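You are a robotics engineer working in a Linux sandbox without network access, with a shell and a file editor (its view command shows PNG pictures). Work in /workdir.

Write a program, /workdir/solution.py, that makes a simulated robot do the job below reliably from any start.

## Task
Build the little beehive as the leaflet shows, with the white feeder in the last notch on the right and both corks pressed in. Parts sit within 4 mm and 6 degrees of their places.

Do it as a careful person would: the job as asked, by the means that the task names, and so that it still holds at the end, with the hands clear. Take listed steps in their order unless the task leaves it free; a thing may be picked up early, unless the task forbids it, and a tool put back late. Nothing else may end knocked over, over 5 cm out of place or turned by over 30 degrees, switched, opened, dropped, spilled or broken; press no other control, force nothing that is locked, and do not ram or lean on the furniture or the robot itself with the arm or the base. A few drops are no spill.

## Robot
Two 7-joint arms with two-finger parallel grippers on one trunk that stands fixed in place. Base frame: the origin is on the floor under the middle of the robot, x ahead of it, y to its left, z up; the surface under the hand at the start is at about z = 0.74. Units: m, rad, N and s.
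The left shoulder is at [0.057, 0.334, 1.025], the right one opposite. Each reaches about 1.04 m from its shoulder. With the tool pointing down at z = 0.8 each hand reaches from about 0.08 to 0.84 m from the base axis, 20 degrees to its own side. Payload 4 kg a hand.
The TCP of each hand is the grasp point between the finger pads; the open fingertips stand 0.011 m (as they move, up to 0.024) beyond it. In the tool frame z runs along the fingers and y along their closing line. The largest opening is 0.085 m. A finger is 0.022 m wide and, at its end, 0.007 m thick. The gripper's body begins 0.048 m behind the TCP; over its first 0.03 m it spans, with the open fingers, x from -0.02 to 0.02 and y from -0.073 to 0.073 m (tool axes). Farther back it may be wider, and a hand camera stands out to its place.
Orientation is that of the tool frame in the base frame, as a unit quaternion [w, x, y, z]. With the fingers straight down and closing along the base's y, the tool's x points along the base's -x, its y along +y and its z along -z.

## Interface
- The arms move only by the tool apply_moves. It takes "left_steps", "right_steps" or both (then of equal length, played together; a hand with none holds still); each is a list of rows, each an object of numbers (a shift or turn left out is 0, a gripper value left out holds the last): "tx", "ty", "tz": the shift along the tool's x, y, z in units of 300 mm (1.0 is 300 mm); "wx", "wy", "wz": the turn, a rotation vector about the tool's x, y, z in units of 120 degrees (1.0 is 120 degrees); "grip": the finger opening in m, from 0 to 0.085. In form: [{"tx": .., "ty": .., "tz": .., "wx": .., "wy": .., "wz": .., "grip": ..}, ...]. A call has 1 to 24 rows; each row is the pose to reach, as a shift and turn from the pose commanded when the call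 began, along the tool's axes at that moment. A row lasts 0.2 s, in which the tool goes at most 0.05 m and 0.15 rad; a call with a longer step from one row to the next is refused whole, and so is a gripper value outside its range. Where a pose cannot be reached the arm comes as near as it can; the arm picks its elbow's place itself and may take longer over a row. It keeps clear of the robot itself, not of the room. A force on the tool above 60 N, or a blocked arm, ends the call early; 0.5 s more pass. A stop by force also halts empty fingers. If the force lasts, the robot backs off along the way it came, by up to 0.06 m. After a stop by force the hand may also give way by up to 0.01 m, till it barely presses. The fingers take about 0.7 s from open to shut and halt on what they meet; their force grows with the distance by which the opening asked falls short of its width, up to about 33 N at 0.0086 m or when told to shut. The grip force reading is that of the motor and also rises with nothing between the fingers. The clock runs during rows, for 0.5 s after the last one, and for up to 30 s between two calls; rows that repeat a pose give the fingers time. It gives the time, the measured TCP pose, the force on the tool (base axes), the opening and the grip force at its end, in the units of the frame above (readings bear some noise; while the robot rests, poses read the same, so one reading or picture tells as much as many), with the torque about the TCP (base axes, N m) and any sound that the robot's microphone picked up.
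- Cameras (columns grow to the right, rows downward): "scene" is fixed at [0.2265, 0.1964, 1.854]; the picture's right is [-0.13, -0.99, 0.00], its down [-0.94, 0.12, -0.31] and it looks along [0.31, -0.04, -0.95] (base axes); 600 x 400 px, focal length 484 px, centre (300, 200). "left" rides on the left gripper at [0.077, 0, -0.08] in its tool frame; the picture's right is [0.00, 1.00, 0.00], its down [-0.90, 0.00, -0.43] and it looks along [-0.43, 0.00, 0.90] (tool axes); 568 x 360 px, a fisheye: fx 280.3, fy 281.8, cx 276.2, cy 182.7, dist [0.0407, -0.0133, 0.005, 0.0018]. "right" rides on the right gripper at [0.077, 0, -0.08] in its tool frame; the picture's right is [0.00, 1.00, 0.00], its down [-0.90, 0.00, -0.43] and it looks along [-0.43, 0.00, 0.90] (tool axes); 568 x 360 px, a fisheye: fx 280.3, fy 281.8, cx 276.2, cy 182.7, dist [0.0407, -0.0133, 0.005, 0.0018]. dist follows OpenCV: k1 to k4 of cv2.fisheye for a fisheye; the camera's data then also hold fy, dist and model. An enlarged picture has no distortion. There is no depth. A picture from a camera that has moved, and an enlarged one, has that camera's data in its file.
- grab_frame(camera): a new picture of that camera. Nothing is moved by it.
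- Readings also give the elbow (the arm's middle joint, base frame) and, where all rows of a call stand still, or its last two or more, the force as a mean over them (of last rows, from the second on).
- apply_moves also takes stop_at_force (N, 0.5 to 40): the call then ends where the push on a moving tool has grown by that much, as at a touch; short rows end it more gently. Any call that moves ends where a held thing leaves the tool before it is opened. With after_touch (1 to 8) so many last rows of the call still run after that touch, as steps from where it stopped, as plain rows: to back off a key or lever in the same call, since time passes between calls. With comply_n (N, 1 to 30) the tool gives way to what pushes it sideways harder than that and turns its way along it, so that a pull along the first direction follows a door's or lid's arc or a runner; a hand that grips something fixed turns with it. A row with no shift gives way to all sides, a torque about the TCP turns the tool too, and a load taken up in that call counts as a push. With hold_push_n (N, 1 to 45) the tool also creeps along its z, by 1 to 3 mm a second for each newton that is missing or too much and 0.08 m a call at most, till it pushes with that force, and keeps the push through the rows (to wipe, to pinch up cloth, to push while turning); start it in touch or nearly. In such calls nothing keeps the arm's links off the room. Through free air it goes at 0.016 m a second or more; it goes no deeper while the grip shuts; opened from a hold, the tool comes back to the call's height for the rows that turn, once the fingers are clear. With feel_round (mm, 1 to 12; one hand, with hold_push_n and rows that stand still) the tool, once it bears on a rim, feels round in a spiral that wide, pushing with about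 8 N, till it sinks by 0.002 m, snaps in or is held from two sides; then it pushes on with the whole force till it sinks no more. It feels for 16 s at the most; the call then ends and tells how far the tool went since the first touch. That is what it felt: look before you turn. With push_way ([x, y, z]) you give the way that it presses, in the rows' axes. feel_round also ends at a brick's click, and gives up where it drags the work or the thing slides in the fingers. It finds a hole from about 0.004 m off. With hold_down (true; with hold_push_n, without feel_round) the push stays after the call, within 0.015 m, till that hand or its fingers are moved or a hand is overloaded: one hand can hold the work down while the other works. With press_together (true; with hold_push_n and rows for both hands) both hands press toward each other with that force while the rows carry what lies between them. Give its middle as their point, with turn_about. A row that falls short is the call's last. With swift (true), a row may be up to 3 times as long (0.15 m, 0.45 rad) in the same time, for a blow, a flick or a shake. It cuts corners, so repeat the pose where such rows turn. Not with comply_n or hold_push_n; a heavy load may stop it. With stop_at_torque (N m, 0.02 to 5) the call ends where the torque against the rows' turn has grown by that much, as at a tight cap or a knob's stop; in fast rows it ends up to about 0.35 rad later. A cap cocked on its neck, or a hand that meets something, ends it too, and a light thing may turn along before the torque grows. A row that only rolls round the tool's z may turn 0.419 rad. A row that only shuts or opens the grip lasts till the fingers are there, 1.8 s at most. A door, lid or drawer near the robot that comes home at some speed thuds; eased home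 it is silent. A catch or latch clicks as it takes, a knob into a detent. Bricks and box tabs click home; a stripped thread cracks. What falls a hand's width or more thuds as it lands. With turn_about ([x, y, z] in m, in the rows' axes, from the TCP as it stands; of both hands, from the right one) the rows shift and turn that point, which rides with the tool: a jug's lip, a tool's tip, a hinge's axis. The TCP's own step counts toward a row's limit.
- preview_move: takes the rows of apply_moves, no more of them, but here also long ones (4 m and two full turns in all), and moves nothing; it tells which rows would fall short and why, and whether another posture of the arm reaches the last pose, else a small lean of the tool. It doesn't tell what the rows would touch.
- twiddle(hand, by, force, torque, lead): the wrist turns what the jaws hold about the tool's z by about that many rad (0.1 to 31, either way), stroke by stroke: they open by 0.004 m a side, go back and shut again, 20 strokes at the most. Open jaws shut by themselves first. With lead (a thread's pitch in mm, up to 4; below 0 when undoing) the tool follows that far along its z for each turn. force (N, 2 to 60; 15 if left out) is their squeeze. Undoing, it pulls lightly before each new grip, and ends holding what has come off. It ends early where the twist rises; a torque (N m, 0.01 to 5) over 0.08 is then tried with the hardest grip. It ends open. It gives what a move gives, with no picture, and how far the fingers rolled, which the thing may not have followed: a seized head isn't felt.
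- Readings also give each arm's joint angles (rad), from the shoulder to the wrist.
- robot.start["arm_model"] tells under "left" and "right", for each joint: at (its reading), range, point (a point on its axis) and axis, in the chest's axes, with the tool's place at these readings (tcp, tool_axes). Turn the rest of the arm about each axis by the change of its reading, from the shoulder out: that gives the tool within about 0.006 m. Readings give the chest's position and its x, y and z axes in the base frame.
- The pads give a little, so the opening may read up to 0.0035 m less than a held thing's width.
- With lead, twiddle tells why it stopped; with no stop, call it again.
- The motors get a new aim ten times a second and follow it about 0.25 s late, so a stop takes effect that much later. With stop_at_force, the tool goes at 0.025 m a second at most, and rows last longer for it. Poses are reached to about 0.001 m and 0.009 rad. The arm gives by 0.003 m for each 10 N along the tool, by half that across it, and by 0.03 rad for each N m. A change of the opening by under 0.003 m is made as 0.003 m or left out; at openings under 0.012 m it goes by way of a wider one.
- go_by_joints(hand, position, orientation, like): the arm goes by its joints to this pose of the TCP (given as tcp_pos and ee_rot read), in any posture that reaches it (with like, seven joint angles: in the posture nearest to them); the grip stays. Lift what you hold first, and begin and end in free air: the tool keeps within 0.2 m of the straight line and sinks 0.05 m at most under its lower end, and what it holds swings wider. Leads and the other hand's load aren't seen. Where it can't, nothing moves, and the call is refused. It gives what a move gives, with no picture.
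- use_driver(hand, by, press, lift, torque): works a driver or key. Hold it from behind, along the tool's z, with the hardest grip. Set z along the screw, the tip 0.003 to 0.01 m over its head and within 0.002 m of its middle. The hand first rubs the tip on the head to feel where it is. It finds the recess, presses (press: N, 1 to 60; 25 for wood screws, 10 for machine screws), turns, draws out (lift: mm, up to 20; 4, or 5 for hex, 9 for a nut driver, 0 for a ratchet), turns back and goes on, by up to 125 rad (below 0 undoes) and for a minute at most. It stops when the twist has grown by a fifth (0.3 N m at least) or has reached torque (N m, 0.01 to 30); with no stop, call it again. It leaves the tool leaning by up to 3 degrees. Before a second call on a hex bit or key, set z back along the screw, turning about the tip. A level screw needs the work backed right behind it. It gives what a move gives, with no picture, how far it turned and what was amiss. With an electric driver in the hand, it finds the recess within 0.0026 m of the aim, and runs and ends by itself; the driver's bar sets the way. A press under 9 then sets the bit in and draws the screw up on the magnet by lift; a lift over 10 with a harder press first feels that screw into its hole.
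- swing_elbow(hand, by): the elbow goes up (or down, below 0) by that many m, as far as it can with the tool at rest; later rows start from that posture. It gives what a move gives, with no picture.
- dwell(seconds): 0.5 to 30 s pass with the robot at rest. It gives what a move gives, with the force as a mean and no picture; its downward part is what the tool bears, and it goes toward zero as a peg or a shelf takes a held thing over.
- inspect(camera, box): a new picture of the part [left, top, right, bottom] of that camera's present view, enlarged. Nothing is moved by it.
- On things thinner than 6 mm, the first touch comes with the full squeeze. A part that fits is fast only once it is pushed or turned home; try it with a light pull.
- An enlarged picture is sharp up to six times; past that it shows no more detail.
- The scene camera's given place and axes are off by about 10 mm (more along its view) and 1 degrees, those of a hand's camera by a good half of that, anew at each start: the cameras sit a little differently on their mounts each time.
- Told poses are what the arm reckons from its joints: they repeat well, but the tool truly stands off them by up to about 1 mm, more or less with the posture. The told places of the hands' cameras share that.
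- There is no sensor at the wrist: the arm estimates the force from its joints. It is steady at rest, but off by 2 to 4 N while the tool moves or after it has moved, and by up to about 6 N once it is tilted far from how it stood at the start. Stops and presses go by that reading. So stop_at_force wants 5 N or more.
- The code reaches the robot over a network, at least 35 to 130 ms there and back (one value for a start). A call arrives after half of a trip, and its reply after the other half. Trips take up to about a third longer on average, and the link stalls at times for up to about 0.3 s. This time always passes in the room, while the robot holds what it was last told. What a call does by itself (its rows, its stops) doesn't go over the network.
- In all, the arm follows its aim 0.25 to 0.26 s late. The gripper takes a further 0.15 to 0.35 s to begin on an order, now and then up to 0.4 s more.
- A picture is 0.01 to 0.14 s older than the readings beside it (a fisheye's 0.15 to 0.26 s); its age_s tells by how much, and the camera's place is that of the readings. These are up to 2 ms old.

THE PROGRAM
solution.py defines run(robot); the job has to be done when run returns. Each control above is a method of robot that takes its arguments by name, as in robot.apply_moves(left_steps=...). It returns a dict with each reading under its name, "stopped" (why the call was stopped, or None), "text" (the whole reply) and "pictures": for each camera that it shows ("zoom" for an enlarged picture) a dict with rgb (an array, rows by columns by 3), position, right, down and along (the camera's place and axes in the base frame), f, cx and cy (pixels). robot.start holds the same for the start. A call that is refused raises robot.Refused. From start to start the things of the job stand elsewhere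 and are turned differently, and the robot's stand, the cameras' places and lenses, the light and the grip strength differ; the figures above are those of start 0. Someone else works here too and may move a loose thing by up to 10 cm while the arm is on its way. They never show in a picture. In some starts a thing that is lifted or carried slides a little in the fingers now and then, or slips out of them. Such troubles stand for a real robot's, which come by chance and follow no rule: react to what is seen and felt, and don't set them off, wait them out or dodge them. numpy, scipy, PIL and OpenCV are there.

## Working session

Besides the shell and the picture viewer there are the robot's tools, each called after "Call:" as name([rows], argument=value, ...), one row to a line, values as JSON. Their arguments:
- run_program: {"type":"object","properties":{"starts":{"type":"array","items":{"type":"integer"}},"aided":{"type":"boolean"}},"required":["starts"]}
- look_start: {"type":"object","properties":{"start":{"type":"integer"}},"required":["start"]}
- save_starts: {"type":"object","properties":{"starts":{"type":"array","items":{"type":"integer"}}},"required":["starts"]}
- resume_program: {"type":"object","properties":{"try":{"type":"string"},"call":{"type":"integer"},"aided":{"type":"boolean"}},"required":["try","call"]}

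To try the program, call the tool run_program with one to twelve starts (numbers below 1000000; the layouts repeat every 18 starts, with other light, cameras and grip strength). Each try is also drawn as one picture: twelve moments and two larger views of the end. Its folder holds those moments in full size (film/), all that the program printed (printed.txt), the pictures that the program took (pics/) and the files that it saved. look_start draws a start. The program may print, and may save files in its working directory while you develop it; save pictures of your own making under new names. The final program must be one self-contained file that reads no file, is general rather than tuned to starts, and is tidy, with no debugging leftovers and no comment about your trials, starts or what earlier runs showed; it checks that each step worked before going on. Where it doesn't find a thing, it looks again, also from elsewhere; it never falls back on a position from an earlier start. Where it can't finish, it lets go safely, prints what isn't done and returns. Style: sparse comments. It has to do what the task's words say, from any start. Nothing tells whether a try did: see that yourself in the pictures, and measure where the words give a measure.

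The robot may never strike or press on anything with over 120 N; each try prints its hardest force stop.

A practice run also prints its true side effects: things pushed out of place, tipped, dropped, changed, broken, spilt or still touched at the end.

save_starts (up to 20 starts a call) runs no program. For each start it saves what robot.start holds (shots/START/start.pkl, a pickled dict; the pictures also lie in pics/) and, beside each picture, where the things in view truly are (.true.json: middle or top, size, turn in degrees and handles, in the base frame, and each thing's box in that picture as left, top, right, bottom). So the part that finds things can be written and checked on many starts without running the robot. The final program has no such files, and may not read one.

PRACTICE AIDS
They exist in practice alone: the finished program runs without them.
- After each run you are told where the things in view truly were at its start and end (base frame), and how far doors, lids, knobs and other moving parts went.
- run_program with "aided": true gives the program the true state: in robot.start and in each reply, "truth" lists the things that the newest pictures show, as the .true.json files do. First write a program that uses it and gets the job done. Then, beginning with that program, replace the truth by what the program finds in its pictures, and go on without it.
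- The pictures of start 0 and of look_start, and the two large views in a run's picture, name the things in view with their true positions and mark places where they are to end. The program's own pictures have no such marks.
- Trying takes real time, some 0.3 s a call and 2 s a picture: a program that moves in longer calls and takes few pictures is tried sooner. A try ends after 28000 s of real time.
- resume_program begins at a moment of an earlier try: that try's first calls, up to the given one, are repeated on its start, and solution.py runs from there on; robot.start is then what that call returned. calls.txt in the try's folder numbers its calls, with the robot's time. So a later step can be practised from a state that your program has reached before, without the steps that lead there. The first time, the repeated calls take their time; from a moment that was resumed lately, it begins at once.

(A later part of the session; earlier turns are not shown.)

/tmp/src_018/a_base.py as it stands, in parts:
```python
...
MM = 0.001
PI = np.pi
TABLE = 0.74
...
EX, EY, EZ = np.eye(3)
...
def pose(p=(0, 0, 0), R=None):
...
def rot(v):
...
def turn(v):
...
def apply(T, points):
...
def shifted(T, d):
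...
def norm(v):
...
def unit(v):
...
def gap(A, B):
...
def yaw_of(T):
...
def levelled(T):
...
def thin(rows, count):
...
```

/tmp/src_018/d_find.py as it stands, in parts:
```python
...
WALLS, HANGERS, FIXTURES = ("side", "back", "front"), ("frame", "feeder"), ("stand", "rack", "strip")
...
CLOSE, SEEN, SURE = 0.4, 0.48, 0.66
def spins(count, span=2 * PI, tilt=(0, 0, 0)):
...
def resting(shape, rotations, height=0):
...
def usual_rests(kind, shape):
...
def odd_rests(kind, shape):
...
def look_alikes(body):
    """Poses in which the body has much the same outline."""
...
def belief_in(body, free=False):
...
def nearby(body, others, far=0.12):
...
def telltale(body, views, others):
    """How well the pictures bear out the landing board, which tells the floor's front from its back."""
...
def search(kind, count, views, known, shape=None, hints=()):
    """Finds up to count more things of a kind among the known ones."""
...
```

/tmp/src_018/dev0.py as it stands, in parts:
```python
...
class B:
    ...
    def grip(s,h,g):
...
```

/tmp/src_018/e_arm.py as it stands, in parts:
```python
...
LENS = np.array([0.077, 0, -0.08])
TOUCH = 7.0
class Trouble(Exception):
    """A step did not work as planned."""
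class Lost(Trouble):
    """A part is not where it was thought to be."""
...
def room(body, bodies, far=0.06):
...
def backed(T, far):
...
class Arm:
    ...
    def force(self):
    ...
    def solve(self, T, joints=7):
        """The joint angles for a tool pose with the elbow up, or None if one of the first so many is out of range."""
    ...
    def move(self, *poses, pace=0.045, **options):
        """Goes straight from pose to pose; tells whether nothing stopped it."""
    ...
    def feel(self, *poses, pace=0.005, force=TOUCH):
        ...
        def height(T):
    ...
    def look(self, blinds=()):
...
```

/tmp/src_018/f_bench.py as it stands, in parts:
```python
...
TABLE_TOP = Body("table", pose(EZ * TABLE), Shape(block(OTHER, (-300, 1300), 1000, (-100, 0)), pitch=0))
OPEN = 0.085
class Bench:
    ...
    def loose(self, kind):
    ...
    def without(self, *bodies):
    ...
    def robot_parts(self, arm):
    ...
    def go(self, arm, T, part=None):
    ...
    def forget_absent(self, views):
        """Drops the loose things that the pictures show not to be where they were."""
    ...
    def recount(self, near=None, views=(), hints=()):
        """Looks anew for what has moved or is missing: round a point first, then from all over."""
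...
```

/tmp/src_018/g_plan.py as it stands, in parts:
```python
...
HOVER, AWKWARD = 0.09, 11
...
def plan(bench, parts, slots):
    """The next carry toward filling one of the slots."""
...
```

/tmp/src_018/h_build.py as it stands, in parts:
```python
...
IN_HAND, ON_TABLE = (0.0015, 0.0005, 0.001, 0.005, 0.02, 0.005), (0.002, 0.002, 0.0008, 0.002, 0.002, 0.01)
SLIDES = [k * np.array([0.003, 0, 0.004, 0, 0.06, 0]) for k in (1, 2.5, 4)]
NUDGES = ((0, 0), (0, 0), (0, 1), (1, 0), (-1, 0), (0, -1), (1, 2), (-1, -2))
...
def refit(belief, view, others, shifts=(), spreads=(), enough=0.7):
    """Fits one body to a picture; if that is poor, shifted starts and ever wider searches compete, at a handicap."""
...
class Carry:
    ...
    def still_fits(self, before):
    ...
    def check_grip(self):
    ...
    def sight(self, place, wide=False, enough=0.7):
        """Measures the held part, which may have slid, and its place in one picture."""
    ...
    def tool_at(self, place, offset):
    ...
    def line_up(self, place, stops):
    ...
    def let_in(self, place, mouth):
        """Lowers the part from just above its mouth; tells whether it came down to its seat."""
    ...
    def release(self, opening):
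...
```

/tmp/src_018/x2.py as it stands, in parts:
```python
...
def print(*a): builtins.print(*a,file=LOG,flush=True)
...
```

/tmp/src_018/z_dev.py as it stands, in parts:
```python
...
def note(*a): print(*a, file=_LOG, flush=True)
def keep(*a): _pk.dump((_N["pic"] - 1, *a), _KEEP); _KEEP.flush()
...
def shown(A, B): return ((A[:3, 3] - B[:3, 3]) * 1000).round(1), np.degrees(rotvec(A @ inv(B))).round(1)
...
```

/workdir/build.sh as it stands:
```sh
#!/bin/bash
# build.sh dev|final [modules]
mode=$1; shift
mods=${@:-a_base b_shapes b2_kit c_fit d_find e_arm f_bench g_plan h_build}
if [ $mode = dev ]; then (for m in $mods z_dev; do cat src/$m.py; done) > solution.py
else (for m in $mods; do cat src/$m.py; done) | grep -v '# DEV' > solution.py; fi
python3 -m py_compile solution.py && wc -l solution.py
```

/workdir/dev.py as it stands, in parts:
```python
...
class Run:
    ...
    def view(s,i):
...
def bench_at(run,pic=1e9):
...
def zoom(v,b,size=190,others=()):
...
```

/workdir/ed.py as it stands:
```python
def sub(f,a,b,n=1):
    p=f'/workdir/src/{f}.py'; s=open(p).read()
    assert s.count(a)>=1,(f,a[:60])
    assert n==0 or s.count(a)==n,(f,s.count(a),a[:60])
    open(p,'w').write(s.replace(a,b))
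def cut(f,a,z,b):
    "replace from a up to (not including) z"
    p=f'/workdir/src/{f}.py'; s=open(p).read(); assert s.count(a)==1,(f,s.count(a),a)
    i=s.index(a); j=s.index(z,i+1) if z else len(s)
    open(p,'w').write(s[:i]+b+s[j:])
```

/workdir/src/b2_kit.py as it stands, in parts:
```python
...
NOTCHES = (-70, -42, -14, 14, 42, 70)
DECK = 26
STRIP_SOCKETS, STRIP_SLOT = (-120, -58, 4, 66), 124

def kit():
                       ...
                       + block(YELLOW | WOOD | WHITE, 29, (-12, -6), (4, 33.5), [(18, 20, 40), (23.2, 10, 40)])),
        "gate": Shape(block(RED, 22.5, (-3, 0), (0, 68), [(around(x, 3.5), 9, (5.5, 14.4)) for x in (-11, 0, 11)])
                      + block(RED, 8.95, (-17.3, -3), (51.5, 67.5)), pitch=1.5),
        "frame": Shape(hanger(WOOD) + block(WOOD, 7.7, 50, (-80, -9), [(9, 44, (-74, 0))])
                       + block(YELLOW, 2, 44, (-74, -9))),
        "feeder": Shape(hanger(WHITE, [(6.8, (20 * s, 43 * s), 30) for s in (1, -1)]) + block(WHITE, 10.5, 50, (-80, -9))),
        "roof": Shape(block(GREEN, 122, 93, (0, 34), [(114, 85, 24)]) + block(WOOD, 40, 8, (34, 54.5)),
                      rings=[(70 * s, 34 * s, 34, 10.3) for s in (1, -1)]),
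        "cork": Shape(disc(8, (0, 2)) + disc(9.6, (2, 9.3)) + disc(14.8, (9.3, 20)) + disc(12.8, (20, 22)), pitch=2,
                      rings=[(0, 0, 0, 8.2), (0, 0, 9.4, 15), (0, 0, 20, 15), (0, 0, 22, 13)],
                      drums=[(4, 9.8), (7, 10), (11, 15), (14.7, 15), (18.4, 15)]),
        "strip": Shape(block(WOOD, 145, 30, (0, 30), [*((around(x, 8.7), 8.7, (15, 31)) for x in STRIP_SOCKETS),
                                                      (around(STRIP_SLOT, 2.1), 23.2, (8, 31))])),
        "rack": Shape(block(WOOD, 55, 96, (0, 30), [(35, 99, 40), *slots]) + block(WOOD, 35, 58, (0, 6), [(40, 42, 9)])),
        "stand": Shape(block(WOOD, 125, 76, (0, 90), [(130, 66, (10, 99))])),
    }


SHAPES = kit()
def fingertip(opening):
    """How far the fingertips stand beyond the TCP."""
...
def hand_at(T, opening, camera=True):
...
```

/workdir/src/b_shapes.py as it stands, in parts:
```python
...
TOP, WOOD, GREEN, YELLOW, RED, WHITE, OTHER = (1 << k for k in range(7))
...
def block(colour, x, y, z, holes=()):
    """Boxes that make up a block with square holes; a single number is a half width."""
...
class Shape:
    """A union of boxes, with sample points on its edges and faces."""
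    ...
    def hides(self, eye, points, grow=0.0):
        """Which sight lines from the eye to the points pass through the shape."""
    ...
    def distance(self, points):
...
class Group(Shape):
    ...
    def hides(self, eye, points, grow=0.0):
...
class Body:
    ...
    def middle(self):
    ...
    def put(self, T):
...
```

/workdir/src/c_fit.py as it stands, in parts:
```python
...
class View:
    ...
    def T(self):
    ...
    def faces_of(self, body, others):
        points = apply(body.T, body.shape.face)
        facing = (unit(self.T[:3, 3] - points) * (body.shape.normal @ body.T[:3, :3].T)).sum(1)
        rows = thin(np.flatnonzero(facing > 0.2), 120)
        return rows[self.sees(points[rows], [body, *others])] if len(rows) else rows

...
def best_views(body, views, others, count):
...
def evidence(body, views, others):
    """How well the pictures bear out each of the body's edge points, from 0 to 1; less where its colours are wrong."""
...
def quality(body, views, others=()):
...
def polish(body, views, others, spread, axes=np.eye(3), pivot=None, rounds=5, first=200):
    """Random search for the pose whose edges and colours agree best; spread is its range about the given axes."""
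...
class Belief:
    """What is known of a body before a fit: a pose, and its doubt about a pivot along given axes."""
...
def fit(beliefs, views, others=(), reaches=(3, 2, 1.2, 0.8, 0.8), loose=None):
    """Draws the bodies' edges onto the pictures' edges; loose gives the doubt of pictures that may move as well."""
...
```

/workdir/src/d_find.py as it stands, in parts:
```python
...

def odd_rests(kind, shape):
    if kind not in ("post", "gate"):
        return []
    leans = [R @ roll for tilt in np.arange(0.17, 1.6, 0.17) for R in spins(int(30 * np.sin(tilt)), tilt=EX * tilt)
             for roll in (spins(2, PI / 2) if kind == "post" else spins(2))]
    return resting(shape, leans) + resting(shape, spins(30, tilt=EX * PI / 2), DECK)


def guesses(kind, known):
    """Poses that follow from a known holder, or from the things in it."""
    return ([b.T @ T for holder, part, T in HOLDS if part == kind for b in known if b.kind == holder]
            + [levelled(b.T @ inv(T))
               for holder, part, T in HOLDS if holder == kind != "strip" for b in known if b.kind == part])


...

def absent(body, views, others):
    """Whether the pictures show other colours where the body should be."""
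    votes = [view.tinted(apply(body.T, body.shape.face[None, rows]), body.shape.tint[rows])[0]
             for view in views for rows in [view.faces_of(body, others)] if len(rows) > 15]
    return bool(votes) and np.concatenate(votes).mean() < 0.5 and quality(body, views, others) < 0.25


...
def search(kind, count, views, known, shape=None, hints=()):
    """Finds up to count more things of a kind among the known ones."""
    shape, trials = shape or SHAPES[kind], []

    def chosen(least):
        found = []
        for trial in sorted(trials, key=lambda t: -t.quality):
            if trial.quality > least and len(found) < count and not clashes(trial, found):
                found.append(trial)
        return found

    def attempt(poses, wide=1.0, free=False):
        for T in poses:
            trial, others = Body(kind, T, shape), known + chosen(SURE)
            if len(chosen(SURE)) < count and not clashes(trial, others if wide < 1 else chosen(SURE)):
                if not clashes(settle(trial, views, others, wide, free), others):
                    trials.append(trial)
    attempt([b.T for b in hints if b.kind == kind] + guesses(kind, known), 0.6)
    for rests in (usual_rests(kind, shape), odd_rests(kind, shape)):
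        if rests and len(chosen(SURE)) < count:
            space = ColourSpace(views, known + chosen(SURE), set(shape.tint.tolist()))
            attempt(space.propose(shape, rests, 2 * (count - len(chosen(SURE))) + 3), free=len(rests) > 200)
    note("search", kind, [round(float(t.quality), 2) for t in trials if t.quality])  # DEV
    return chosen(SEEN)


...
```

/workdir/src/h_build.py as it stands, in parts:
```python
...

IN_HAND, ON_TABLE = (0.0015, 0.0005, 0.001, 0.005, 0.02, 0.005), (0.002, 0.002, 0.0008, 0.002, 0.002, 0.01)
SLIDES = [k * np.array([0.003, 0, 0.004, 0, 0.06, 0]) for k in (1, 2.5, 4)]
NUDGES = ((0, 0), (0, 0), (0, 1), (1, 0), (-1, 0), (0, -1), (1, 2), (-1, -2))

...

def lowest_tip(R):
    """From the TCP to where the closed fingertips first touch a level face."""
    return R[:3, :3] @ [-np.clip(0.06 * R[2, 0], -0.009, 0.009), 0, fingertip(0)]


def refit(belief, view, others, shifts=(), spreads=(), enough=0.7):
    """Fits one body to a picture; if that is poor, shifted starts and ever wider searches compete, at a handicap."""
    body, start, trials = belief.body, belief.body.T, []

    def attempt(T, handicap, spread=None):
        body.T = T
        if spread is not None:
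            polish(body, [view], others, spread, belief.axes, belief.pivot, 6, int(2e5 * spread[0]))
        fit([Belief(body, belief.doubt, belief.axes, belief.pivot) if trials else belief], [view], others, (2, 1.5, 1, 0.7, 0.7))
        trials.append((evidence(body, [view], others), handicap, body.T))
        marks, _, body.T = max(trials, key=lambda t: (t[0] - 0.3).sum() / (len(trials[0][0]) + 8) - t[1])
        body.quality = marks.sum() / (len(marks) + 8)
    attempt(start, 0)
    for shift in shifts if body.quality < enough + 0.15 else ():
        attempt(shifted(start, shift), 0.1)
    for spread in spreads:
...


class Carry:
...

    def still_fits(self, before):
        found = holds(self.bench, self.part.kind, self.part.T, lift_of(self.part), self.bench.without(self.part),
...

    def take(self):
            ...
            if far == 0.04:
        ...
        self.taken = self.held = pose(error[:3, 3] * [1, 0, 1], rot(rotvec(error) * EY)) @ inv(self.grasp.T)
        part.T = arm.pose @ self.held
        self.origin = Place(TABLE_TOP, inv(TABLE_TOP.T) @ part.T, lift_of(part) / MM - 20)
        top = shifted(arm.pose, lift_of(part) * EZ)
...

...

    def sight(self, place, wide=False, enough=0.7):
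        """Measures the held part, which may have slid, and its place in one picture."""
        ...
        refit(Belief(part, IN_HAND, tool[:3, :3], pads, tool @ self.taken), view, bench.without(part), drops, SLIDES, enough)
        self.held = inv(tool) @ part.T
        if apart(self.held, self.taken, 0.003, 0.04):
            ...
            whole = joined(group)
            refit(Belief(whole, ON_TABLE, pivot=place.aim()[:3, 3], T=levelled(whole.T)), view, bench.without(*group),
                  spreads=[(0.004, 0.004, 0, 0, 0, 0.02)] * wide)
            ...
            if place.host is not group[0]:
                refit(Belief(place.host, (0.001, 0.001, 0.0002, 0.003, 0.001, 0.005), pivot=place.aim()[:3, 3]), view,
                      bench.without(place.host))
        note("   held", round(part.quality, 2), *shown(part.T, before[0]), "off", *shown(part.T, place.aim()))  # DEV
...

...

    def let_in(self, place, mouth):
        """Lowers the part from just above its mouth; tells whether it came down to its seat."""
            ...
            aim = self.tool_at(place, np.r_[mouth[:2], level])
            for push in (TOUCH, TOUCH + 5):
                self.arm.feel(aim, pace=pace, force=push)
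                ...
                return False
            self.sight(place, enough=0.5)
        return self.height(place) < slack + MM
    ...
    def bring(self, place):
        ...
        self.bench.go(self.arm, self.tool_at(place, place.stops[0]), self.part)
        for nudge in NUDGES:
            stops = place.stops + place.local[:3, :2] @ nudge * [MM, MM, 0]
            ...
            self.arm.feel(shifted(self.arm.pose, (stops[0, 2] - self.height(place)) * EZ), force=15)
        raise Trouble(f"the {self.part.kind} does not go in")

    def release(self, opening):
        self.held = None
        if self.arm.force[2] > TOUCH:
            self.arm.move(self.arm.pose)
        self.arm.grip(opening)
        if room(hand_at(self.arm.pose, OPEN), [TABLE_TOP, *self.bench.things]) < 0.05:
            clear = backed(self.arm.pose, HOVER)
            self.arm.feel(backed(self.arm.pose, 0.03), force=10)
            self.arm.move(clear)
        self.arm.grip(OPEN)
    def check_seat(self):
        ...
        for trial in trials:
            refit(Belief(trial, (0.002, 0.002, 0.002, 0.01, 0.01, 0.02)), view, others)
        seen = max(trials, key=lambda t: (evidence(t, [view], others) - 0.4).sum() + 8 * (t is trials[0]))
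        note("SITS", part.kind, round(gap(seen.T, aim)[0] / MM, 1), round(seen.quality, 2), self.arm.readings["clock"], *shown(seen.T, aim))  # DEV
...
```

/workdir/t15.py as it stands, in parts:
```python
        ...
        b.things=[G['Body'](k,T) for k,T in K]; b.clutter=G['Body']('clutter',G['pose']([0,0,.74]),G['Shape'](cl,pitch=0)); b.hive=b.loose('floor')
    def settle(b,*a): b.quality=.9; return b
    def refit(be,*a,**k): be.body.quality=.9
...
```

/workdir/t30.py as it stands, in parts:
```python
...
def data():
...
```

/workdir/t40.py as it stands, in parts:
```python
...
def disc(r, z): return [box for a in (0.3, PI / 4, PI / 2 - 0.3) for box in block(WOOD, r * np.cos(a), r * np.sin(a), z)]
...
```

```bash
cd /workdir; cp -r src /tmp/src_022a; cat dev.py | head -150; cat ih.py; cat lg.sh; cat t40.py; cat t35.py
```

```text
import pickle,glob,sys,json,os
os.environ['OMP_NUM_THREADS']=os.environ['OPENBLAS_NUM_THREADS']='1'
VERB=True
def note(*a):
    if VERB: print(*a)
def keep(*a): pass
def trace(*a): pass
for _n in['a_base','b_shapes','b2_kit','c_fit','d_find','e_arm','f_bench','g_plan','h_build']:
    if os.path.exists(f'src/{_n}.py'): exec(compile(open(f'src/{_n}.py').read(),f'src/{_n}.py','exec'))
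cv2.setNumThreads(1)
_m=open('meas.py').read(); exec(_m[_m.index('def bundle'):_m.index('def rests')])
np.set_printoptions(precision=2,suppress=True,linewidth=200,legacy='1.25')
def load(run):
    L=pickle.load(open(glob.glob(f'runs/{run}/log.pkl')[0],'rb')); cams={h:Camera() for h in HANDS}
    L=[l for l in L if l['h']!='scene']
    for h in cams:
        if any(l['h']==h for l in L): cams[h].balance([l['pic']['rgb'] for l in L if l['h']==h])
    return L,[View(l['pic'],cams[l['h']],[hand_at(pose(*l['pose']),l['st'][l['h']+'_opening'],False)]) for l in L],cams
class Run:
    def __init__(s,name):
        s.dir=sorted(glob.glob(f'runs/*{name}'))[-1]; s.K=[]; f=open(s.dir+'/keep.pkl','rb')
        while True:
            try: s.K.append(pickle.load(f))
            except EOFError: break
        s.cams={h:Camera() for h in HANDS}; s.meta=[k for k in s.K if k[1]=='view']
        for k in s.K:
            if k[1]=='camera': s.cams[k[2]].mount,s.cams[k[2]].cast=k[3:5]
        s.files=sorted(glob.glob(s.dir+'/pics/*_zoom.png'),key=lambda f:int(os.path.basename(f).split('_')[0]))
    def view(s,i):
        p=json.load(open(s.files[i][:-3]+'json')); p['rgb']=cv2.imread(s.files[i])[:,:,::-1].copy(); m=s.meta[i]
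        v=View(p,s.cams[m[2]],[hand_at(m[3],m[4],False)]); v.tool=m[3]; return v
def dataset(l):
    if l in(1,4,6,12,14,17):
        L,V,cams=load(f'007_start{l}'); M=pickle.load(open('mounts.pkl','rb'))
        for h in cams: cams[h].mount=M[l][h]
        return V
    r=Run(f'011_start{108+l}'); return [r.view(i) for i in range(21)]
def drawb(v,bodies):
    im=v.rgb.copy()
    for b in bodies:
        P=apply(b.T,b.shape.edge)
        for u in v.project(P[v.sees(P,bodies)]): cv2.circle(im,tuple((u*16).round().astype(int)),10,(0,0,255),-1,cv2.LINE_AA,4)
    return im
def truth(s):
    T={}
    for c in['scene','left','right']:
        for t in json.load(open(f'shots/{s%18}/pics/000_{c}.true.json'))['things']: T[(t['name'],tuple(t['centre']))]=t
    return list(T.values())
NAMES={'hive floor':'floor','floor screen':'screen','corner post':'post','hive side':'side','hive back':'back','hive front':'front','entrance gate':'gate','comb frame':'frame'}
PAL=np.array([[120,60,60],[230,200,150],[0,160,0],[255,220,0],[255,0,0],[255,255,255],[0,0,0],[0,200,255],[255,0,255]],np.uint8)
def topview(bodies,n=0.33,spots=()):
    im=np.full((int(1000*n),int(1400*n),3),255,np.uint8)
    P=lambda p:np.c_[(0.75-p[:,1]),(1.1-p[:,0])]*1000*n
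    for p in P(np.array(spots).reshape(-1,3)): im[int(p[1])%im.shape[0],int(p[0])%im.shape[1]]=0
    boxes=[(c[:,2].max(),c,col,b.kind) for b in bodies for c,col in zip(apply(b.T,b.shape.corners),b.shape.colours)]
    for z,c,col,k in sorted(boxes,key=lambda x:x[0]):
        g=int(220-(z-TABLE)*500); rgb={WOOD:(220,180,120),GREEN:(0,140,0),YELLOW:(240,200,0),RED:(255,0,0),WHITE:(170,220,255)}.get(col,(g,g,g))
        if k in('post','cork'): rgb=(130,60,0)
        cv2.fillConvexPoly(im,cv2.convexHull(P(c).round().astype(np.int32)),rgb)
    return im
def scene(s):
    K,cl,spots=pickle.load(open(f'v/known{s}.pkl','rb'))
    return [Body(k,T) for k,T in K],Body('clutter',pose(EZ*TABLE),Shape(cl,pitch=0)),spots
import types
def bench_at(run,pic=1e9):
    r=Run(run); s=int(r.dir.split('start')[-1]); b=Bench(types.SimpleNamespace(start=pickle.load(open(f'shots/{s%18}/start.pkl','rb'))))
    b.things=[Body(k,T) for k,T in [k for k in r.K if k[1]=='scene' and k[0]<=pic][-1][2]]
    g=[k for k in r.K if k[1]=='ground'][-1]; b.clutter=Body('clutter',pose(EZ*TABLE),Shape(g[2],pitch=0)); b.spots=g[3]
    b.hive=b.loose('floor')
    for kind in SLOTS:
        if any(x.kind==SLOTS[kind][0] for x in b.hive): b.hive+=[p for sl in empty_slots(kind,b.hive) for p in b.loose(kind) if gap(p.T,sl[0].aim())[0]<0.004]
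    return r,b
def wrap(a): return (a + np.pi) % (2 * np.pi) - np.pi
def zoom(v,b,size=190,others=()):
    c=v.project(b.middle+b.T[:3,2]*0.0); k=568/size; M=np.array([[k,0,284-k*c[0]],[0,k,284-k*c[1]]]); im=cv2.warpAffine(v.rgb,M,(568,568),flags=cv2.INTER_CUBIC)
    P=apply(b.T,b.shape.edge)
    for u in v.project(P[v.sees(P,[b,*others])]): cv2.circle(im,tuple(((M@np.r_[u,1])*16).round().astype(int)),16,(0,0,255),-1,cv2.LINE_AA,4)
    return im
# in-hand dataset: list of carries, each a list of sights with truth
exec(open('dev.py').read())
import re
def carries(run):
    r=Run(run); L=open(r.dir+'/log.txt').read().split('\nJOB ')[1:]; S={k[0]:k[2] for k in r.K if k[1]=='scene'}
    for job in L:
        kind=job.split()[0]; pics=[int(x) for x in re.findall(r'pic (\d+)\n(?:SLID.*\n)?(?:   host.*\n)?   held',job)]
        if not pics or kind not in NAMES.values(): continue
        head=job.split('\n')[0]; to=re.search(r' to (\w+)',head)[1]; width=float(re.search(r'(?:left|right) \S+ (\S+)',head)[1])
        m=re.search(r'held \S+ \[(.*?)\] \[(.*?)\]',job); d0=np.array(m[1].split(),float)*MM; w0=np.radians(np.array(m[2].split(),float))
        out=[]; taken=None
        for p in pics:
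            tool=r.meta[p][3]; B=[Body(k,T) for k,T in S[p]]; part=min([b for b in B if b.kind==kind],key=lambda b:b.shape.distance(apply(inv(b.T),apply(tool,.015*EZ))[None])[0])
            if taken is None: taken=inv(tool)@pose(part.T[:3,3]-d0,rot(-w0)@part.T[:3,:3])
            tr=r.meta[p][5]; t=min([t for t in tr if NAMES.get(t['name'])==kind],key=lambda t:norm(part.middle-t['centre']))
            fl=[b for b in B if b.kind=='floor'][0]; bias=(fl.middle-[t for t in tr if t['name']=='hive floor'][0]['centre'])*[1,1,0]
            out.append(dict(p=p,tool=tool,part=part,others=[b for b in B if b is not part],c=np.array(t['centre'])+bias,tilt=t['tilt']))
        yield r,kind,to,width,taken,out
def err(part,s):
    tilt=np.degrees(np.arccos(min(1,abs(part.T[2,2])))); return np.r_[(part.middle-s['c'])*1000,tilt-min(s['tilt'],180-s['tilt'])]
if __name__=='__main__' and sys.argv[0]=='ih.py':
  for run in sys.argv[1:]:
    for r,kind,to,width,taken,S in carries(run):
        E=np.array([err(s['part'],s) for s in S]); E0=np.array([err(s['part'].put(s['tool']@taken),s) for s in S]); w=np.abs(E).max(1).argmax()
        if to in('floor','front') and (np.abs(E).max()>2.5 or np.abs(E0).max()>2.5) or kind=='gate': print(run[2:],kind,to,S[0]['p'],'blind',E0[0].round(0),'fit first',E[0].round(0),'worst',S[w]['p'],E[w].round(0))
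#!/bin/bash
# lg.sh RUN : compact job list (plain good jobs are left out)
for d in runs/*$1*; do echo "== $d"; grep -E '^(JOB|SITS|TROUBLE|RETRY|FOUND|absent|recount|DRAG|SLID|CRASH|REFUSED|pressed|SOUND|   #[0-9]* pic)' $d/log.txt | awk '/ pic /{p=$3; next} /^JOB/{printf "; %s@%s", $2, p+1; for(i=3;i<=NF;i++) if($i=="to") printf ">%s", $(i+1); next} /^SITS/{if($3>2.2||$4<0.62) printf " sits(%s,q%s)", $3,$4; next} /^SLID/{gsub(/[][]/," "); printf " slid(%.0f,%.0f,%.0f°)",$3,$5,$7; next} /^RETRY/{printf " RETRY(%.0f)",$3*1000; next} /^pressed/{printf " pressed(%s,%s)",$2,$3; next} /^SOUND.*snap/{next} {printf " |%s", $0}' | sed 's/>floor//g; s/stand 0.00//'; echo; done
exec(open('dev.py').read())
print([t for t in truth(0) if 'cork' in t['name']][0])
r,b=bench_at('018_start10',221); c=b.loose('cork')[-1]
V=[r.view(i) for i in (221,222,228,229,235,236,237)]
def disc(r, z): return [box for a in (0.3, PI / 4, PI / 2 - 0.3) for box in block(WOOD, r * np.cos(a), r * np.sin(a), z)]
def mk(r0,z1,z2,r3): return Shape(disc(r0-.2, (0, 2)) + disc(9.6, (2, z1)) + disc(14.8, (z1, z2)) + disc(r3-.2, (z2, 22)), pitch=2, rings=[(0, 0, 0, r0), (0, 0, z1, 15), (0, 0, z2, 15), (0, 0, 22, r3)], drums=[(4, 9.8), (7, 10), (11.5, 15), (15, 15), (18.5, 15)])
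best=None
for R in spins(8,tilt=EX*1.0):
    t=c.put(shifted(resting(c.shape,[R])[0],c.middle*[1,1,0])); polish(t,V,[],[.004,.004,.002,.2,.2,.3],first=900); fit([Belief(t,FREE)],V,[]); t.quality=quality(t,V)
    if not best or t.quality>best.quality: best=t
R=[]
for P in itertools.product((8.3,8.8,9.3),(9.4,10,10.5),(20,20.5),(13,13.4)):
    t=Body('cork',best.T,mk(*P)); fit([Belief(t,FREE)],V,[],loose={v:(.0007,.002) for v in V}); R.append((round(quality(t,V),3),P,round(np.degrees(np.arccos(t.T[2,2])),1),round(apply(t.T,t.shape.edge)[:,2].min(),4)))
for x in sorted(R)[-6:]: print(x)
exec(open('dev.py').read())
exec(open('t30.py').read().split('ims=[]; D={}')[1].split('for run,V,K in data')[0])
for run,V,K in data():
    print(run,end=' '); search('cork',2,V[:22],[k for k in K if k.kind!='cork'])
```

View /workdir/start0/pics/000_scene.png

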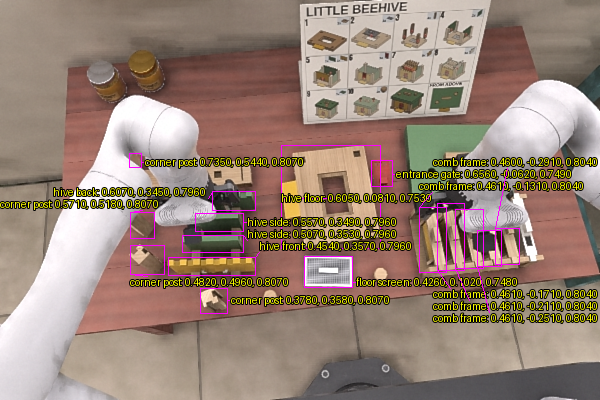

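```bash
cd /workdir; sed -i '2d' t40.py; timeout 500 python3 t40.py
```

```text
(0.761, (8.3, 9.4, 20.5, 13), 57.2, 0.7416)
(0.769, (9.3, 9.4, 20.5, 13), 57.0, 0.741)
(0.773, (8.3, 9.4, 20, 13), 57.3, 0.7416)
(0.778, (8.8, 9.4, 20.5, 13), 57.1, 0.7415)
(0.78, (9.3, 9.4, 20, 13), 57.2, 0.7411)
(0.79, (8.8, 9.4, 20, 13), 57.3, 0.7416)
```

```bash
cd /workdir; cat > e1.py <<'EOF'
from ed import *
# cork
sub('b2_kit','disc(8, (0, 2))','disc(8.6, (0, 2))')
sub('b2_kit','(0, 0, 0, 8.2)','(0, 0, 0, 8.8)')
cut('d_find','def odd_rests','def guesses','''def odd_rests(kind, shape):
    if kind == "cork":
        tumbles = spins(1) + spins(12, tilt=EX) + spins(12, tilt=EX * PI / 2) + spins(1, tilt=EX * PI)
        return resting(shape, tumbles) + resting(shape, spins(1), RIDGE)
    if kind not in ("post", "gate"):
        return []
    leans = [R @ roll for tilt in np.arange(0.17, 1.6, 0.17) for R in spins(int(30 * np.sin(tilt)), tilt=EX * tilt)
             for roll in (spins(2, PI / 2) if kind == "post" else spins(2))]
    return resting(shape, leans) + resting(shape, spins(30, tilt=EX * PI / 2), DECK)


''')
sub('b2_kit','DECK = 26\n','DECK, RIDGE = 26, 156\n')
cut('d_find','def settle','def absent','''def first_tries(body, free):
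    """Poses to start a fit from, where one start can lead astray."""
    if body.kind == "cork":
        place = np.r_[body.middle[:2], body.bottom - TABLE]
        return [body.T] + [shifted(T, place) for T in odd_rests("cork", body.shape)[:-1]] * free
    twist = 0.07 * EX if body.kind in WALLS else 0.5 * EZ if free or body.kind == "post" and body.T[2, 2] > 0.9 else None
    return [body.T] if twist is None else [body.T, body.T @ turn(twist), body.T @ turn(-twist)]


def unrolled(T, before):
    """A round body's pose, rolled so that its x axis is level, or as it was before if the body stands on end."""
    z = T[:3, 2]
    x = unit(np.cross(EZ if abs(z[2]) < 0.94 else before[:3, 1], z))
    return pose(T[:3, 3], np.c_[x, np.cross(z, x), z])


def settle(body, views, others, wide=1.0, free=False):
    """Brings a rough pose onto the pictures, and picks the best of its look-alikes."""
    near = nearby(body, others)
    views = best_views(body, views, near, 5)
    shift, swing = wide * max(0.004, 0.06 * body.shape.radius), wide * np.clip(0.006 / body.shape.radius, 0.05, 0.15)
    spread = np.array([shift, shift, 0, 0.07 * (body.kind in WALLS), 0, swing])
    if free:
        spread = np.array([shift, shift, shift, swing, swing, 0.25])
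    elif body.kind == "post" and body.T[2, 2] > 0.9:
        spread[5] = 0.25
    trials = {}
    for start in first_tries(body, free):
        if any(trial.quality > SURE + 0.06 for trial in trials):
            break
        rough, axes = body.put(start), start[:3, :3] if free else rot(EZ * yaw_of(start))
        polish(rough, views, near, spread, axes, first=900)
        poses = look_alikes(rough) if quality(rough, views, near) > 0.2 else []
        for trial in map(body.put, poses):
            if len(poses) > 1:
                polish(trial, views, near, 0.4 * spread, axes, rounds=3)
            fit([belief_in(trial, free)], views, near, (2.5, 1.5, 1.2))
            marks = evidence(trial, views, near)
            trial.quality = marks.sum() / (len(marks) + 8)
            trials[trial] = (marks + 0.4 * telltale(trial, views, near) - 0.4).sum()
    best = max(trials, key=lambda t: (t.quality > CLOSE, trials[t]), default=body.put(body.T))
    body.T, body.quality = unrolled(best.T, body.T) if body.kind == "cork" else best.T, best.quality
    return body


''')
sub('d_find','''    for rests in (usual_rests(kind, shape), odd_rests(kind, shape)):
''','''    for rests, free in ((usual_rests(kind, shape), False), (odd_rests(kind, shape), True)):
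''')
sub('d_find','free=len(rests) > 200)','free=free)')
EOF
python3 e1.py; cat > t41.py <<'EOF'
exec(open('dev.py').read())
r,b=bench_at('018_start10',221); c=b.loose('cork')[-1]
for ids in ((223,224,225,226,227),(230,231,232,233,234)):
    t0=time.time(); V=[r.view(i) for i in ids]
    for f in search('cork',1,V,b.without(c)): print(f.quality,f.middle*1000,f.T[:3,2],f.T[:3,0],f.bottom,time.time()-t0)
for i in (221,222,228,229):
    t0=time.time(); f=settle(c.put(c.T),[r.view(i)],b.without(c),1.0,False); print(i,round(f.quality,2),end=' ')
    f=settle(c.put(c.T),[r.view(i)],b.without(c),1.0,True); print(f.quality,f.middle*1000,f.T[:3,2],f.bottom,time.time()-t0)
EOF
timeout 500 python3 t41.py; timeout 570 python3 t35.py
```

```text
search cork [0.46, 0.46, 0.75]
0.7490268873023411 [399.48 149.2  754.71] [ 0.22 -0.79  0.57] [ 0.96  0.26 -0.  ] 0.7416768144059762 1.3348023891448975
search cork [0.5, 0.51, 0.77]
0.7689218938306841 [399.45 149.32 753.83] [ 0.21 -0.81  0.55] [ 0.97  0.26 -0.  ] 0.7409189610025971 1.1359610557556152
221 0.47 0.7439855237784379 [400.36 149.45 756.15] [ 0.22 -0.81  0.54] 0.7432942593172681 0.26012325286865234
222 0.4 0.7203972976238111 [400.08 149.09 755.02] [ 0.23 -0.81  0.54] 0.7421738370913592 0.27084970474243164
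228 0.41 0.7032505952938221 [400.78 148.87 756.65] [ 0.22 -0.81  0.54] 0.7438133114951658 0.9256749153137207
229 0.35 0.7359147141061475 [400.43 149.56 756.31] [ 0.22 -0.81  0.54] 0.7434593748118712 0.25098347663879395
017_start0 search cork [0.56, 0.44, 0.24, 0.28, 0.29, 0.54, 0.56, 0.36, 0.3, 0.23, 0.41]
017_start12 search cork [0.64, 0.66, 0.35, 0.35, 0.34, 0.35, 0.65, 0.39, 0.39, 0.54, 0.22]
017_start16 search cork [0.72, 0.5, 0.37, 0.34, 0.31, 0.36, 0.26, 0.62, 0.38, 0.45, 0.39, 0.4]
017_start4 search cork [0.63, 0.58, 0.33, 0.36, 0.34, 0.28, 0.55, 0.59, 0.34, 0.35, 0.4, 0.39, 0.3]
015_start1 search cork [0.62, 0.58, 0.32, 0.25, 0.3, 0.35, 0.6, 0.64, 0.39, 0.39, 0.34, 0.42, 0.24]
015_start3 search cork [0.71, 0.59, 0.23, 0.21, 0.32, 0.24, 0.32, 0.54, 0.41, 0.49, 0.36, 0.29]
015_start9 search cork [0.59, 0.56, 0.27, 0.22, 0.24, 0.31, 0.23, 0.59, 0.6, 0.31, 0.33, 0.4, 0.26, 0.29]
014_start2 search cork [0.63, 0.5, 0.3, 0.36, 0.29, 0.2, 0.24, 0.53, 0.58, 0.43, 0.39, 0.38, 0.25, 0.37]
014_start7 search cork [0.53, 0.6, 0.33, 0.26, 0.38, 0.3, 0.25, 0.55, 0.63, 0.38, 0.51, 0.26, 0.46, 0.42]
014_start8 search cork [0.62, 0.64, 0.28, 0.35, 0.29, 0.65, 0.65, 0.33, 0.34, 0.4, 0.22, 0.42]
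014_start14 search cork [0.47, 0.56, 0.29, 0.33, 0.31, 0.3, 0.34, 0.58, 0.51, 0.38, 0.4, 0.33, 0.36, 0.45]
5 search cork [0.59, 0.61, 0.32, 0.27, 0.26, 0.61, 0.65, 0.42, 0.37, 0.29, 0.33, 0.34]
10 search cork [0.64, 0.63, 0.35, 0.26, 0.27, 0.63, 0.63, 0.44, 0.41, 0.38, 0.48, 0.37]
11 search cork [0.59, 0.48, 0.33, 0.3, 0.33, 0.54, 0.56, 0.39, 0.37, 0.43, 0.23, 0.3]
13 search cork [0.59, 0.63, 0.26, 0.32, 0.3, 0.31, 0.66, 0.65, 0.35, 0.38, 0.42, 0.33, 0.22]
15 search cork [0.67, 0.55, 0.33, 0.3, 0.26, 0.22, 0.2, 0.6, 0.38, 0.43]
```

```bash
cd /workdir; grep -n '"cork": Shape' -A1 /tmp/src_018/b2_kit.py; cat > t42.py <<'EOF'
exec(open('dev.py').read())
exec(open('t30.py').read().split('ims=[]; D={}')[1].split('for run,V,K in data')[0])
def disc(r, z): return [box for a in (0.3, PI / 4, PI / 2 - 0.3) for box in block(WOOD, r * np.cos(a), r * np.sin(a), z)]
D=[(4, 9.8), (7, 10), (11.5, 15), (15, 15), (18.5, 15)]
base=disc(8.6, (0, 2)) + disc(9.6, (2, 9.3))
M={'now':SHAPES['cork'],
 'notop':Shape(base+disc(14.8,(9.3,20))+disc(12.8,(20,22)),pitch=2,rings=[(0,0,0,8.8),(0,0,9.4,15),(0,0,20,15)],drums=D),
 'one21':Shape(base+disc(14.8,(9.3,20))+disc(14.2,(20,21.3)),pitch=2,rings=[(0,0,0,8.8),(0,0,9.4,15),(0,0,21.3,14.4)],drums=D),
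 'one22':Shape(base+disc(14.8,(9.3,20))+disc(13.6,(20,22)),pitch=2,rings=[(0,0,0,8.8),(0,0,9.4,15),(0,0,22,13.8)],drums=D),
 'nostem':Shape(base+disc(14.8,(9.3,20))+disc(12.8,(20,22)),pitch=2,rings=[(0,0,9.4,15),(0,0,20,15),(0,0,22,13)],drums=D[2:]),
 }
print(list(M)); ims=[]; A=[]
for run,V,K in data():
    for c in [k for k in K if k.kind=='cork']:
        O=[k for k in K if k is not c]; q=[settle(Body('cork',c.T,s),V[:22],O,0.5) for s in M.values()]; A.append([x.quality for x in q])
        if len(ims)<12 and len(A)%3==0: ims.append(cv2.resize(zoom(best_views(q[0],V[:22],O,2)[-1],q[0],80),(284,284),interpolation=cv2.INTER_AREA))
A=np.array(A); print(A.mean(0),A.min(0),(A>.66).mean(0))
r,b=bench_at('018_start10',221); c=b.loose('cork')[-1]
for s in M.values(): print([round(settle(Body('cork',c.T,s),[r.view(i) for i in ids],b.without(c),1.0,True).quality,2) for ids in ((223,224,225,226,227),(221,),(222,),(228,))])
ims=ims[:10]; cv2.imwrite('v/m.png',np.vstack([np.hstack(ims[:5]),np.hstack(ims[5:])])[:,:,::-1])
EOF
timeout 570 python3 t42.py
```

```text
35:        "cork": Shape(disc(9.8, (0, 9.3)) + disc(14.8, (9.3, 20)) + disc(12.8, (20, 22)),
36-                      rings=[(0, 0, 9.6, 15), (0, 0, 20.3, 15)], pitch=2, round_=True),
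['now', 'notop', 'one21', 'one22', 'nostem']
[0.58 0.8  0.72 0.61 0.58] [0.43 0.6  0.54 0.46 0.4 ] [0.12 0.94 0.94 0.06 0.16]
[0.75, 0.74, 0.72, 0.7]
[0.71, 0.65, 0.62, 0.65]
[0.68, 0.67, 0.6, 0.66]
[0.76, 0.72, 0.66, 0.71]
[0.8, 0.77, 0.73, 0.7]
```

View /workdir/v/m.png

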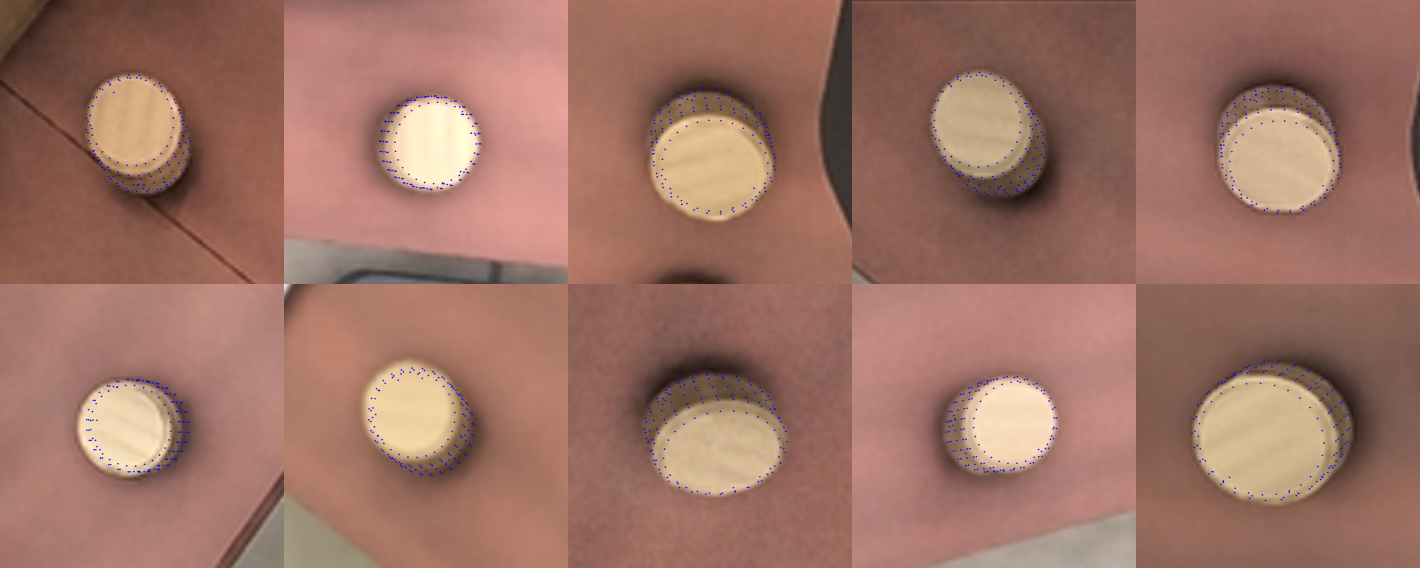

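```bash
cd /workdir; cat > e2.py <<'EOF'
from ed import *
sub('b2_kit','(0, 0, 20, 15), (0, 0, 22, 13)]','(0, 0, 20.2, 15)]')
sub('c_fit','facing > 0.2)','facing > 0.35)')
sub('h_build','''IN_HAND, ON_TABLE = (0.0015, 0.0005, 0.001, 0.005, 0.02, 0.005), (0.002, 0.002, 0.0008, 0.002, 0.002, 0.01)
''','''IN_HAND, ON_TABLE = (0.0007, 0.0005, 0.0015, 0.005, 0.015, 0.005), (0.002, 0.002, 0.0008, 0.002, 0.002, 0.01)
''')
cut('h_build','def refit','    def still_fits','''def refit(belief, views, others, shifts=(), spreads=(), enough=0.7):
    """Fits one body to pictures; if that is poor, shifted starts and ever wider searches compete, at a handicap."""
    body, start, trials = belief.body, belief.body.T, []

    def attempt(T, handicap, spread=None):
        body.T = T
        if spread is not None:
            polish(body, views, others, spread, belief.axes, belief.pivot, 6, int(2e5 * spread[0]))
        fit([Belief(body, belief.doubt, belief.axes, belief.pivot) if trials else belief], views, others, (2, 1.5, 1, 0.7, 0.7))
        trials.append((evidence(body, views, others), handicap, body.T))
        marks, _, body.T = max(trials, key=lambda t: (t[0] - 0.3).sum() / (len(trials[0][0]) + 8) - t[1])
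        body.quality = marks.sum() / (len(marks) + 8)
    attempt(start, 0)
    for shift in shifts if body.quality < 0.85 else ():
        attempt(shifted(start, shift), 0.1)
    for spread in spreads:
        if body.quality < enough:
            attempt(start, 0.14 if shifts else 0.05, spread)


class Carry:
    """One job: a part is taken, brought over its place, let in and released."""

    def __init__(self, bench, job):
        self.bench, self.job = bench, job
        self.arm, self.part, self.grasp = job.arm, job.part, job.grasp
        self.origin, self.taken, self.held, self.plumb = None, None, None, None
        self.side_views, self.bumped = [], False

    def spot(self, wide):
        """Looks at the part where it stands."""
        view, others = self.bench.look(self.arm), self.bench.without(self.part)
        seen = self.part.put(self.part.T)
        refit(Belief(seen, wide * np.array([0.002, 0.002, 0.001, 0.015, 0.015, 0.04])), [view], others)
        for free in (False, True):
            if seen.quality < SURE + 0.06 or wide == 1 and not free:
                trial = settle(self.part.put(self.part.T), [view], others, wide, free)
                if trial.quality > seen.quality + (0.05 if gap(trial.T, seen.T)[1] < 1 or self.part.kind == "cork" else -0.03):
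                    seen = trial
        if self.side_views and seen.quality > CLOSE:
            both = seen.put(seen.T)
            fit([Belief(both, (0.003, 0.003, 0.002, 0.03, 0.03, 0.04))], [view, *self.side_views], others)
            note("stereo", round(quality(both, [view], others), 2), round(quality(both, self.side_views, others), 2), *shown(both.T, seen.T))  # DEV
            if quality(both, [view], others) > seen.quality - 0.15 and quality(both, self.side_views, others) > SEEN:
                seen.T = both.T
        note("spot", self.part.kind, round(seen.quality, 2), *shown(seen.T, self.part.T))  # DEV
        keep("scene", [(b.kind, b.T) for b in [seen, *others]])  # DEV
        if seen.quality < CLOSE:
            raise Lost(f"the {self.part.kind} is not where it was")
        self.part.T = seen.T
        return view

    def look_aside(self, hover):
        """Takes a picture with the wrist rolled, since one alone tells little of a thin or tilted part's distance."""
        obstacles = [TABLE_TOP, self.bench.clutter, *self.bench.things, *self.bench.robot_parts(self.arm)]
        points, options = apply(self.part.T, thin(self.part.shape.face, 60)), []
        for roll in (1.5, -1.5, 1.1, -1.1, 0.7, -0.7):
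            T = backed(hover, 0.01) @ turn(EZ * roll)
            q = self.arm.solve(T)
            if q is not None and abs(q - self.arm.solve(hover))[6] < 2 and room(hand_at(T, OPEN), obstacles) > 0.025:
                hidden = [b.shape.hides(apply(inv(b.T) @ T, LENS), apply(inv(b.T), points)) for b in self.bench.without(self.part)]
                options.append((np.any(hidden, axis=0).mean() - 0.3 * abs(roll), T))
        if options:
            self.bench.go(self.arm, min(options, key=lambda option: option[0])[1])
            self.side_views = [self.bench.look(self.arm)]

    def approach(self):
        """Hovers over the part; tells whether a close look bears out the plan."""
        before = self.part.T
        hover = backed(before @ self.grasp.T, HOVER)
        if self.part.kind == "gate" or before[2, 2] < 0.97:
            self.look_aside(hover)
        self.bench.go(self.arm, hover)
        view, trusted, self.bench.recounted = self.spot(1.0), self.bench.recounted, False
        if not trusted and self.bench.forget_absent([view]):
            self.bench.recount(self.part.middle)
            return False
        return self.still_fits(before)

''')
sub('h_build','''        part.T = arm.pose @ self.held
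        self.origin =''','''        part.T, self.plumb = arm.pose @ self.held, plumb_in(arm.pose)
        self.origin =''')
sub('h_build','''def lowest_tip(R):''','''def plumb_in(tool):
    """The way, in the tool's axes, in which its weight would slide a part between the pads."""
    return unit(tool[2, :3] * [-1, 0, -1])


def lowest_tip(R):''')
cut('h_build','    def sight(','        self.held = inv(tool)','''    def sight(self, place, wide=False):
        """Measures the held part, which may have slid, and its place in one picture."""
        self.check_grip()
        bench, part, tool = self.bench, self.part, self.arm.pose
        views = [bench.look(self.arm)]
        pads = apply(tool, (fingertip(self.grasp.width) - 0.008) * EZ)
        before = part.T, place.aim()  # DEV
        ways = [self.plumb, plumb_in(tool)][:1 + (norm(self.plumb - plumb_in(tool)) > 0.15)]
        drops = [far * MM * tool[:3, :3] @ way for way in ways for far in (3, 6, 9, 12, 15, 18, 22)]
        axes = tool[:3, :3] @ np.c_[np.cross(EY, self.plumb), EY, self.plumb]
        refit(Belief(part, IN_HAND, axes, pads, tool @ self.taken), views, bench.without(part), drops, SLIDES,
              0.7 if self.bumped else CLOSE if part.kind == "gate" else 0.55)
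''')
sub('h_build','T=levelled(whole.T)), view, bench','T=levelled(whole.T)), views, bench')
sub('h_build','pivot=place.aim()[:3, 3]), view,\n','pivot=place.aim()[:3, 3]), views,\n')
cut('h_build','    def let_in(','            for push in','''    def let_in(self, place, nudge):
        """Lowers the part from just above its mouth; tells whether it came down to its seat."""
        top, slack = place.stops[-1, 2], {"screen": 0.003, "cork": 0.005}.get(self.part.kind, 0.004)
        levels = [(top - 0.011, 0.0015), *((z, 0.005) for z in np.linspace(top - 0.011, 0.005, int(top / 0.04) + 2)[1:])]
        for level, pace in (levels if top > 0.02 else []) + [(-0.0035, 0.0015)]:
            aim = self.tool_at(place, place.stops[-1] * level / top + nudge)
''')
sub('h_build','self.sight(place, enough=0.5)','self.sight(place)')
cut('h_build','        for nudge in NUDGES:','        raise Trouble(f"the {self.part.kind} does not go in")','''        for nudge in NUDGES @ place.local[:3, :2].T * [MM, MM, 0]:
            lined_up, self.bumped = self.line_up(place, place.stops + nudge), False
            if lined_up and self.let_in(place, nudge):
                return
            self.check_grip()
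            note("RETRY", self.part.kind, self.height(place))  # DEV
            self.bumped = True
            self.arm.feel(shifted(self.arm.pose, (place.stops[0, 2] - self.height(place)) * EZ), force=15)
''')
sub('h_build','NUDGES = ((0, 0), (0, 0), (0, 1), (1, 0), (-1, 0), (0, -1), (1, 2), (-1, -2))','NUDGES = np.array([(0, 0), (0, 0), (0, 1), (1, 0), (-1, 0), (0, -1), (1, 2), (-1, -2)])')
cut('h_build','    def release(','        if room(hand_at(self.arm.pose, OPEN)','''    def release(self, opening):
        self.held = None
        if gap(self.arm.pose, self.arm.commanded)[0] > 0.7 * MM or self.arm.force[2] > TOUCH:
            # An arm that still presses would sink as the fingers open.
            self.arm.move(self.arm.pose)
        self.arm.grip(opening)
        if self.arm.opening > opening + 2.5 * MM:
            self.arm.grip(self.arm.opening + 5 * MM)
''')
sub('h_build','''            refit(Belief(trial, (0.002, 0.002, 0.002, 0.01, 0.01, 0.02)), view, others)
''','''            refit(Belief(trial, (0.002, 0.002, 0.002, 0.01, 0.01, 0.02)), [view], others,
                  spreads=[(0.004, 0.004, 0.004, 0.04, 0.04, 0.04)] * 2 * (trial is trials[0]), enough=0.75)
''')
EOF
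python3 e2.py; ./build.sh dev; grep -n -B3 -A8 'grip 0.01[5-9]' runs/018_start16/log.txt | sed -n '14,60p' | cut -c1-150
```

```text
2084 solution.py
900-   #596 pic 188
901-   host 0.74 [0.4 0.  0.2] [ 0.  0. -0.]
902-   held 0.84 [ 0.2 -0.1  0.3] [-0. -0.  0.] off [ 0.4 -0.   0.2] [-0.1 -0.2 -0.2]
903:   #597 1019s/1418 l grip 0.016 [604.1  93.8 893.2] F [ 0.   0.1 -0.1] o 0.016
904-   #598 1021s/1420 l move stop_at_f=10 [603.6  94.  922.6] F [ 0.6 -0.7  1.1] o 0.016
905-   #599 1022s/1421 l move [604.3  93.6 982.1] F [0.3 1.  0.8] o 0.016
906-   #600 1024s/1422 l grip 0.085 [604.4  93.6 982.5] F [0.  1.1 1.8] o 0.0851
907-   #601 pic 189
908-SITS frame 0.4 0.88 1023.8 [ 0.2 -0.3  0.2] [-0.1 -0.1 -0.1]
909-JOB frame [ 0.405 -0.242  0.804] to floor left 4.0 0.011800000000000001 [15. 15.]
910-   #602 1029s/1429 l jgo [ 377.3 -240.7  952.5] F [ 0.8  1.  -1.6] o 0.0851 q [ 1.18  0.82  0.    0.94  0.25  1.28 -1.19]
911-   #603 pic 190
--
966-   #642 pic 201
967-   host 0.77 [ 0.1 -0.   0.1] [0.1 0.1 0. ]
968-   held 0.81 [-0.2  0.2  0.3] [ 0.   0.1 -0. ] off [ 0.2 -0.5  0.5] [-0.4  0.   0.2]
969:   #643 1104s/1522 l grip 0.016 [600.6 121.6 891.9] F [-1.   0.7  0.6] o 0.0213
970-   #644 1106s/1524 l move stop_at_f=10 [593.2 121.7 921. ] F [-0.5 -0.6 -0.4] o 0.0213
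971-   #645 1107s/1525 l move [577.8 123.4 979.5] F [0.2 0.6 0.3] o 0.0213
972-   #646 1109s/1527 l grip 0.085 [578.1 123.5 979.7] F [0.9 2.  0.8] o 0.0851
973-   #647 pic 202
974-SITS frame 0.7 0.4 1108.7 [-0.6  0.4  0.2] [ 0.1 -0.  -0.6]
975-TROUBLE the frame is not seen in its place
976-   #648 1111s/1530 l grip 0.028 [578.  123.5 979.6] F [1.  2.1 0.9] o 0.028
977-   #649 1112s/1531 l grip 0.085 [578.  123.5 979.6] F [0.9 2.  0.8] o 0.0851
```

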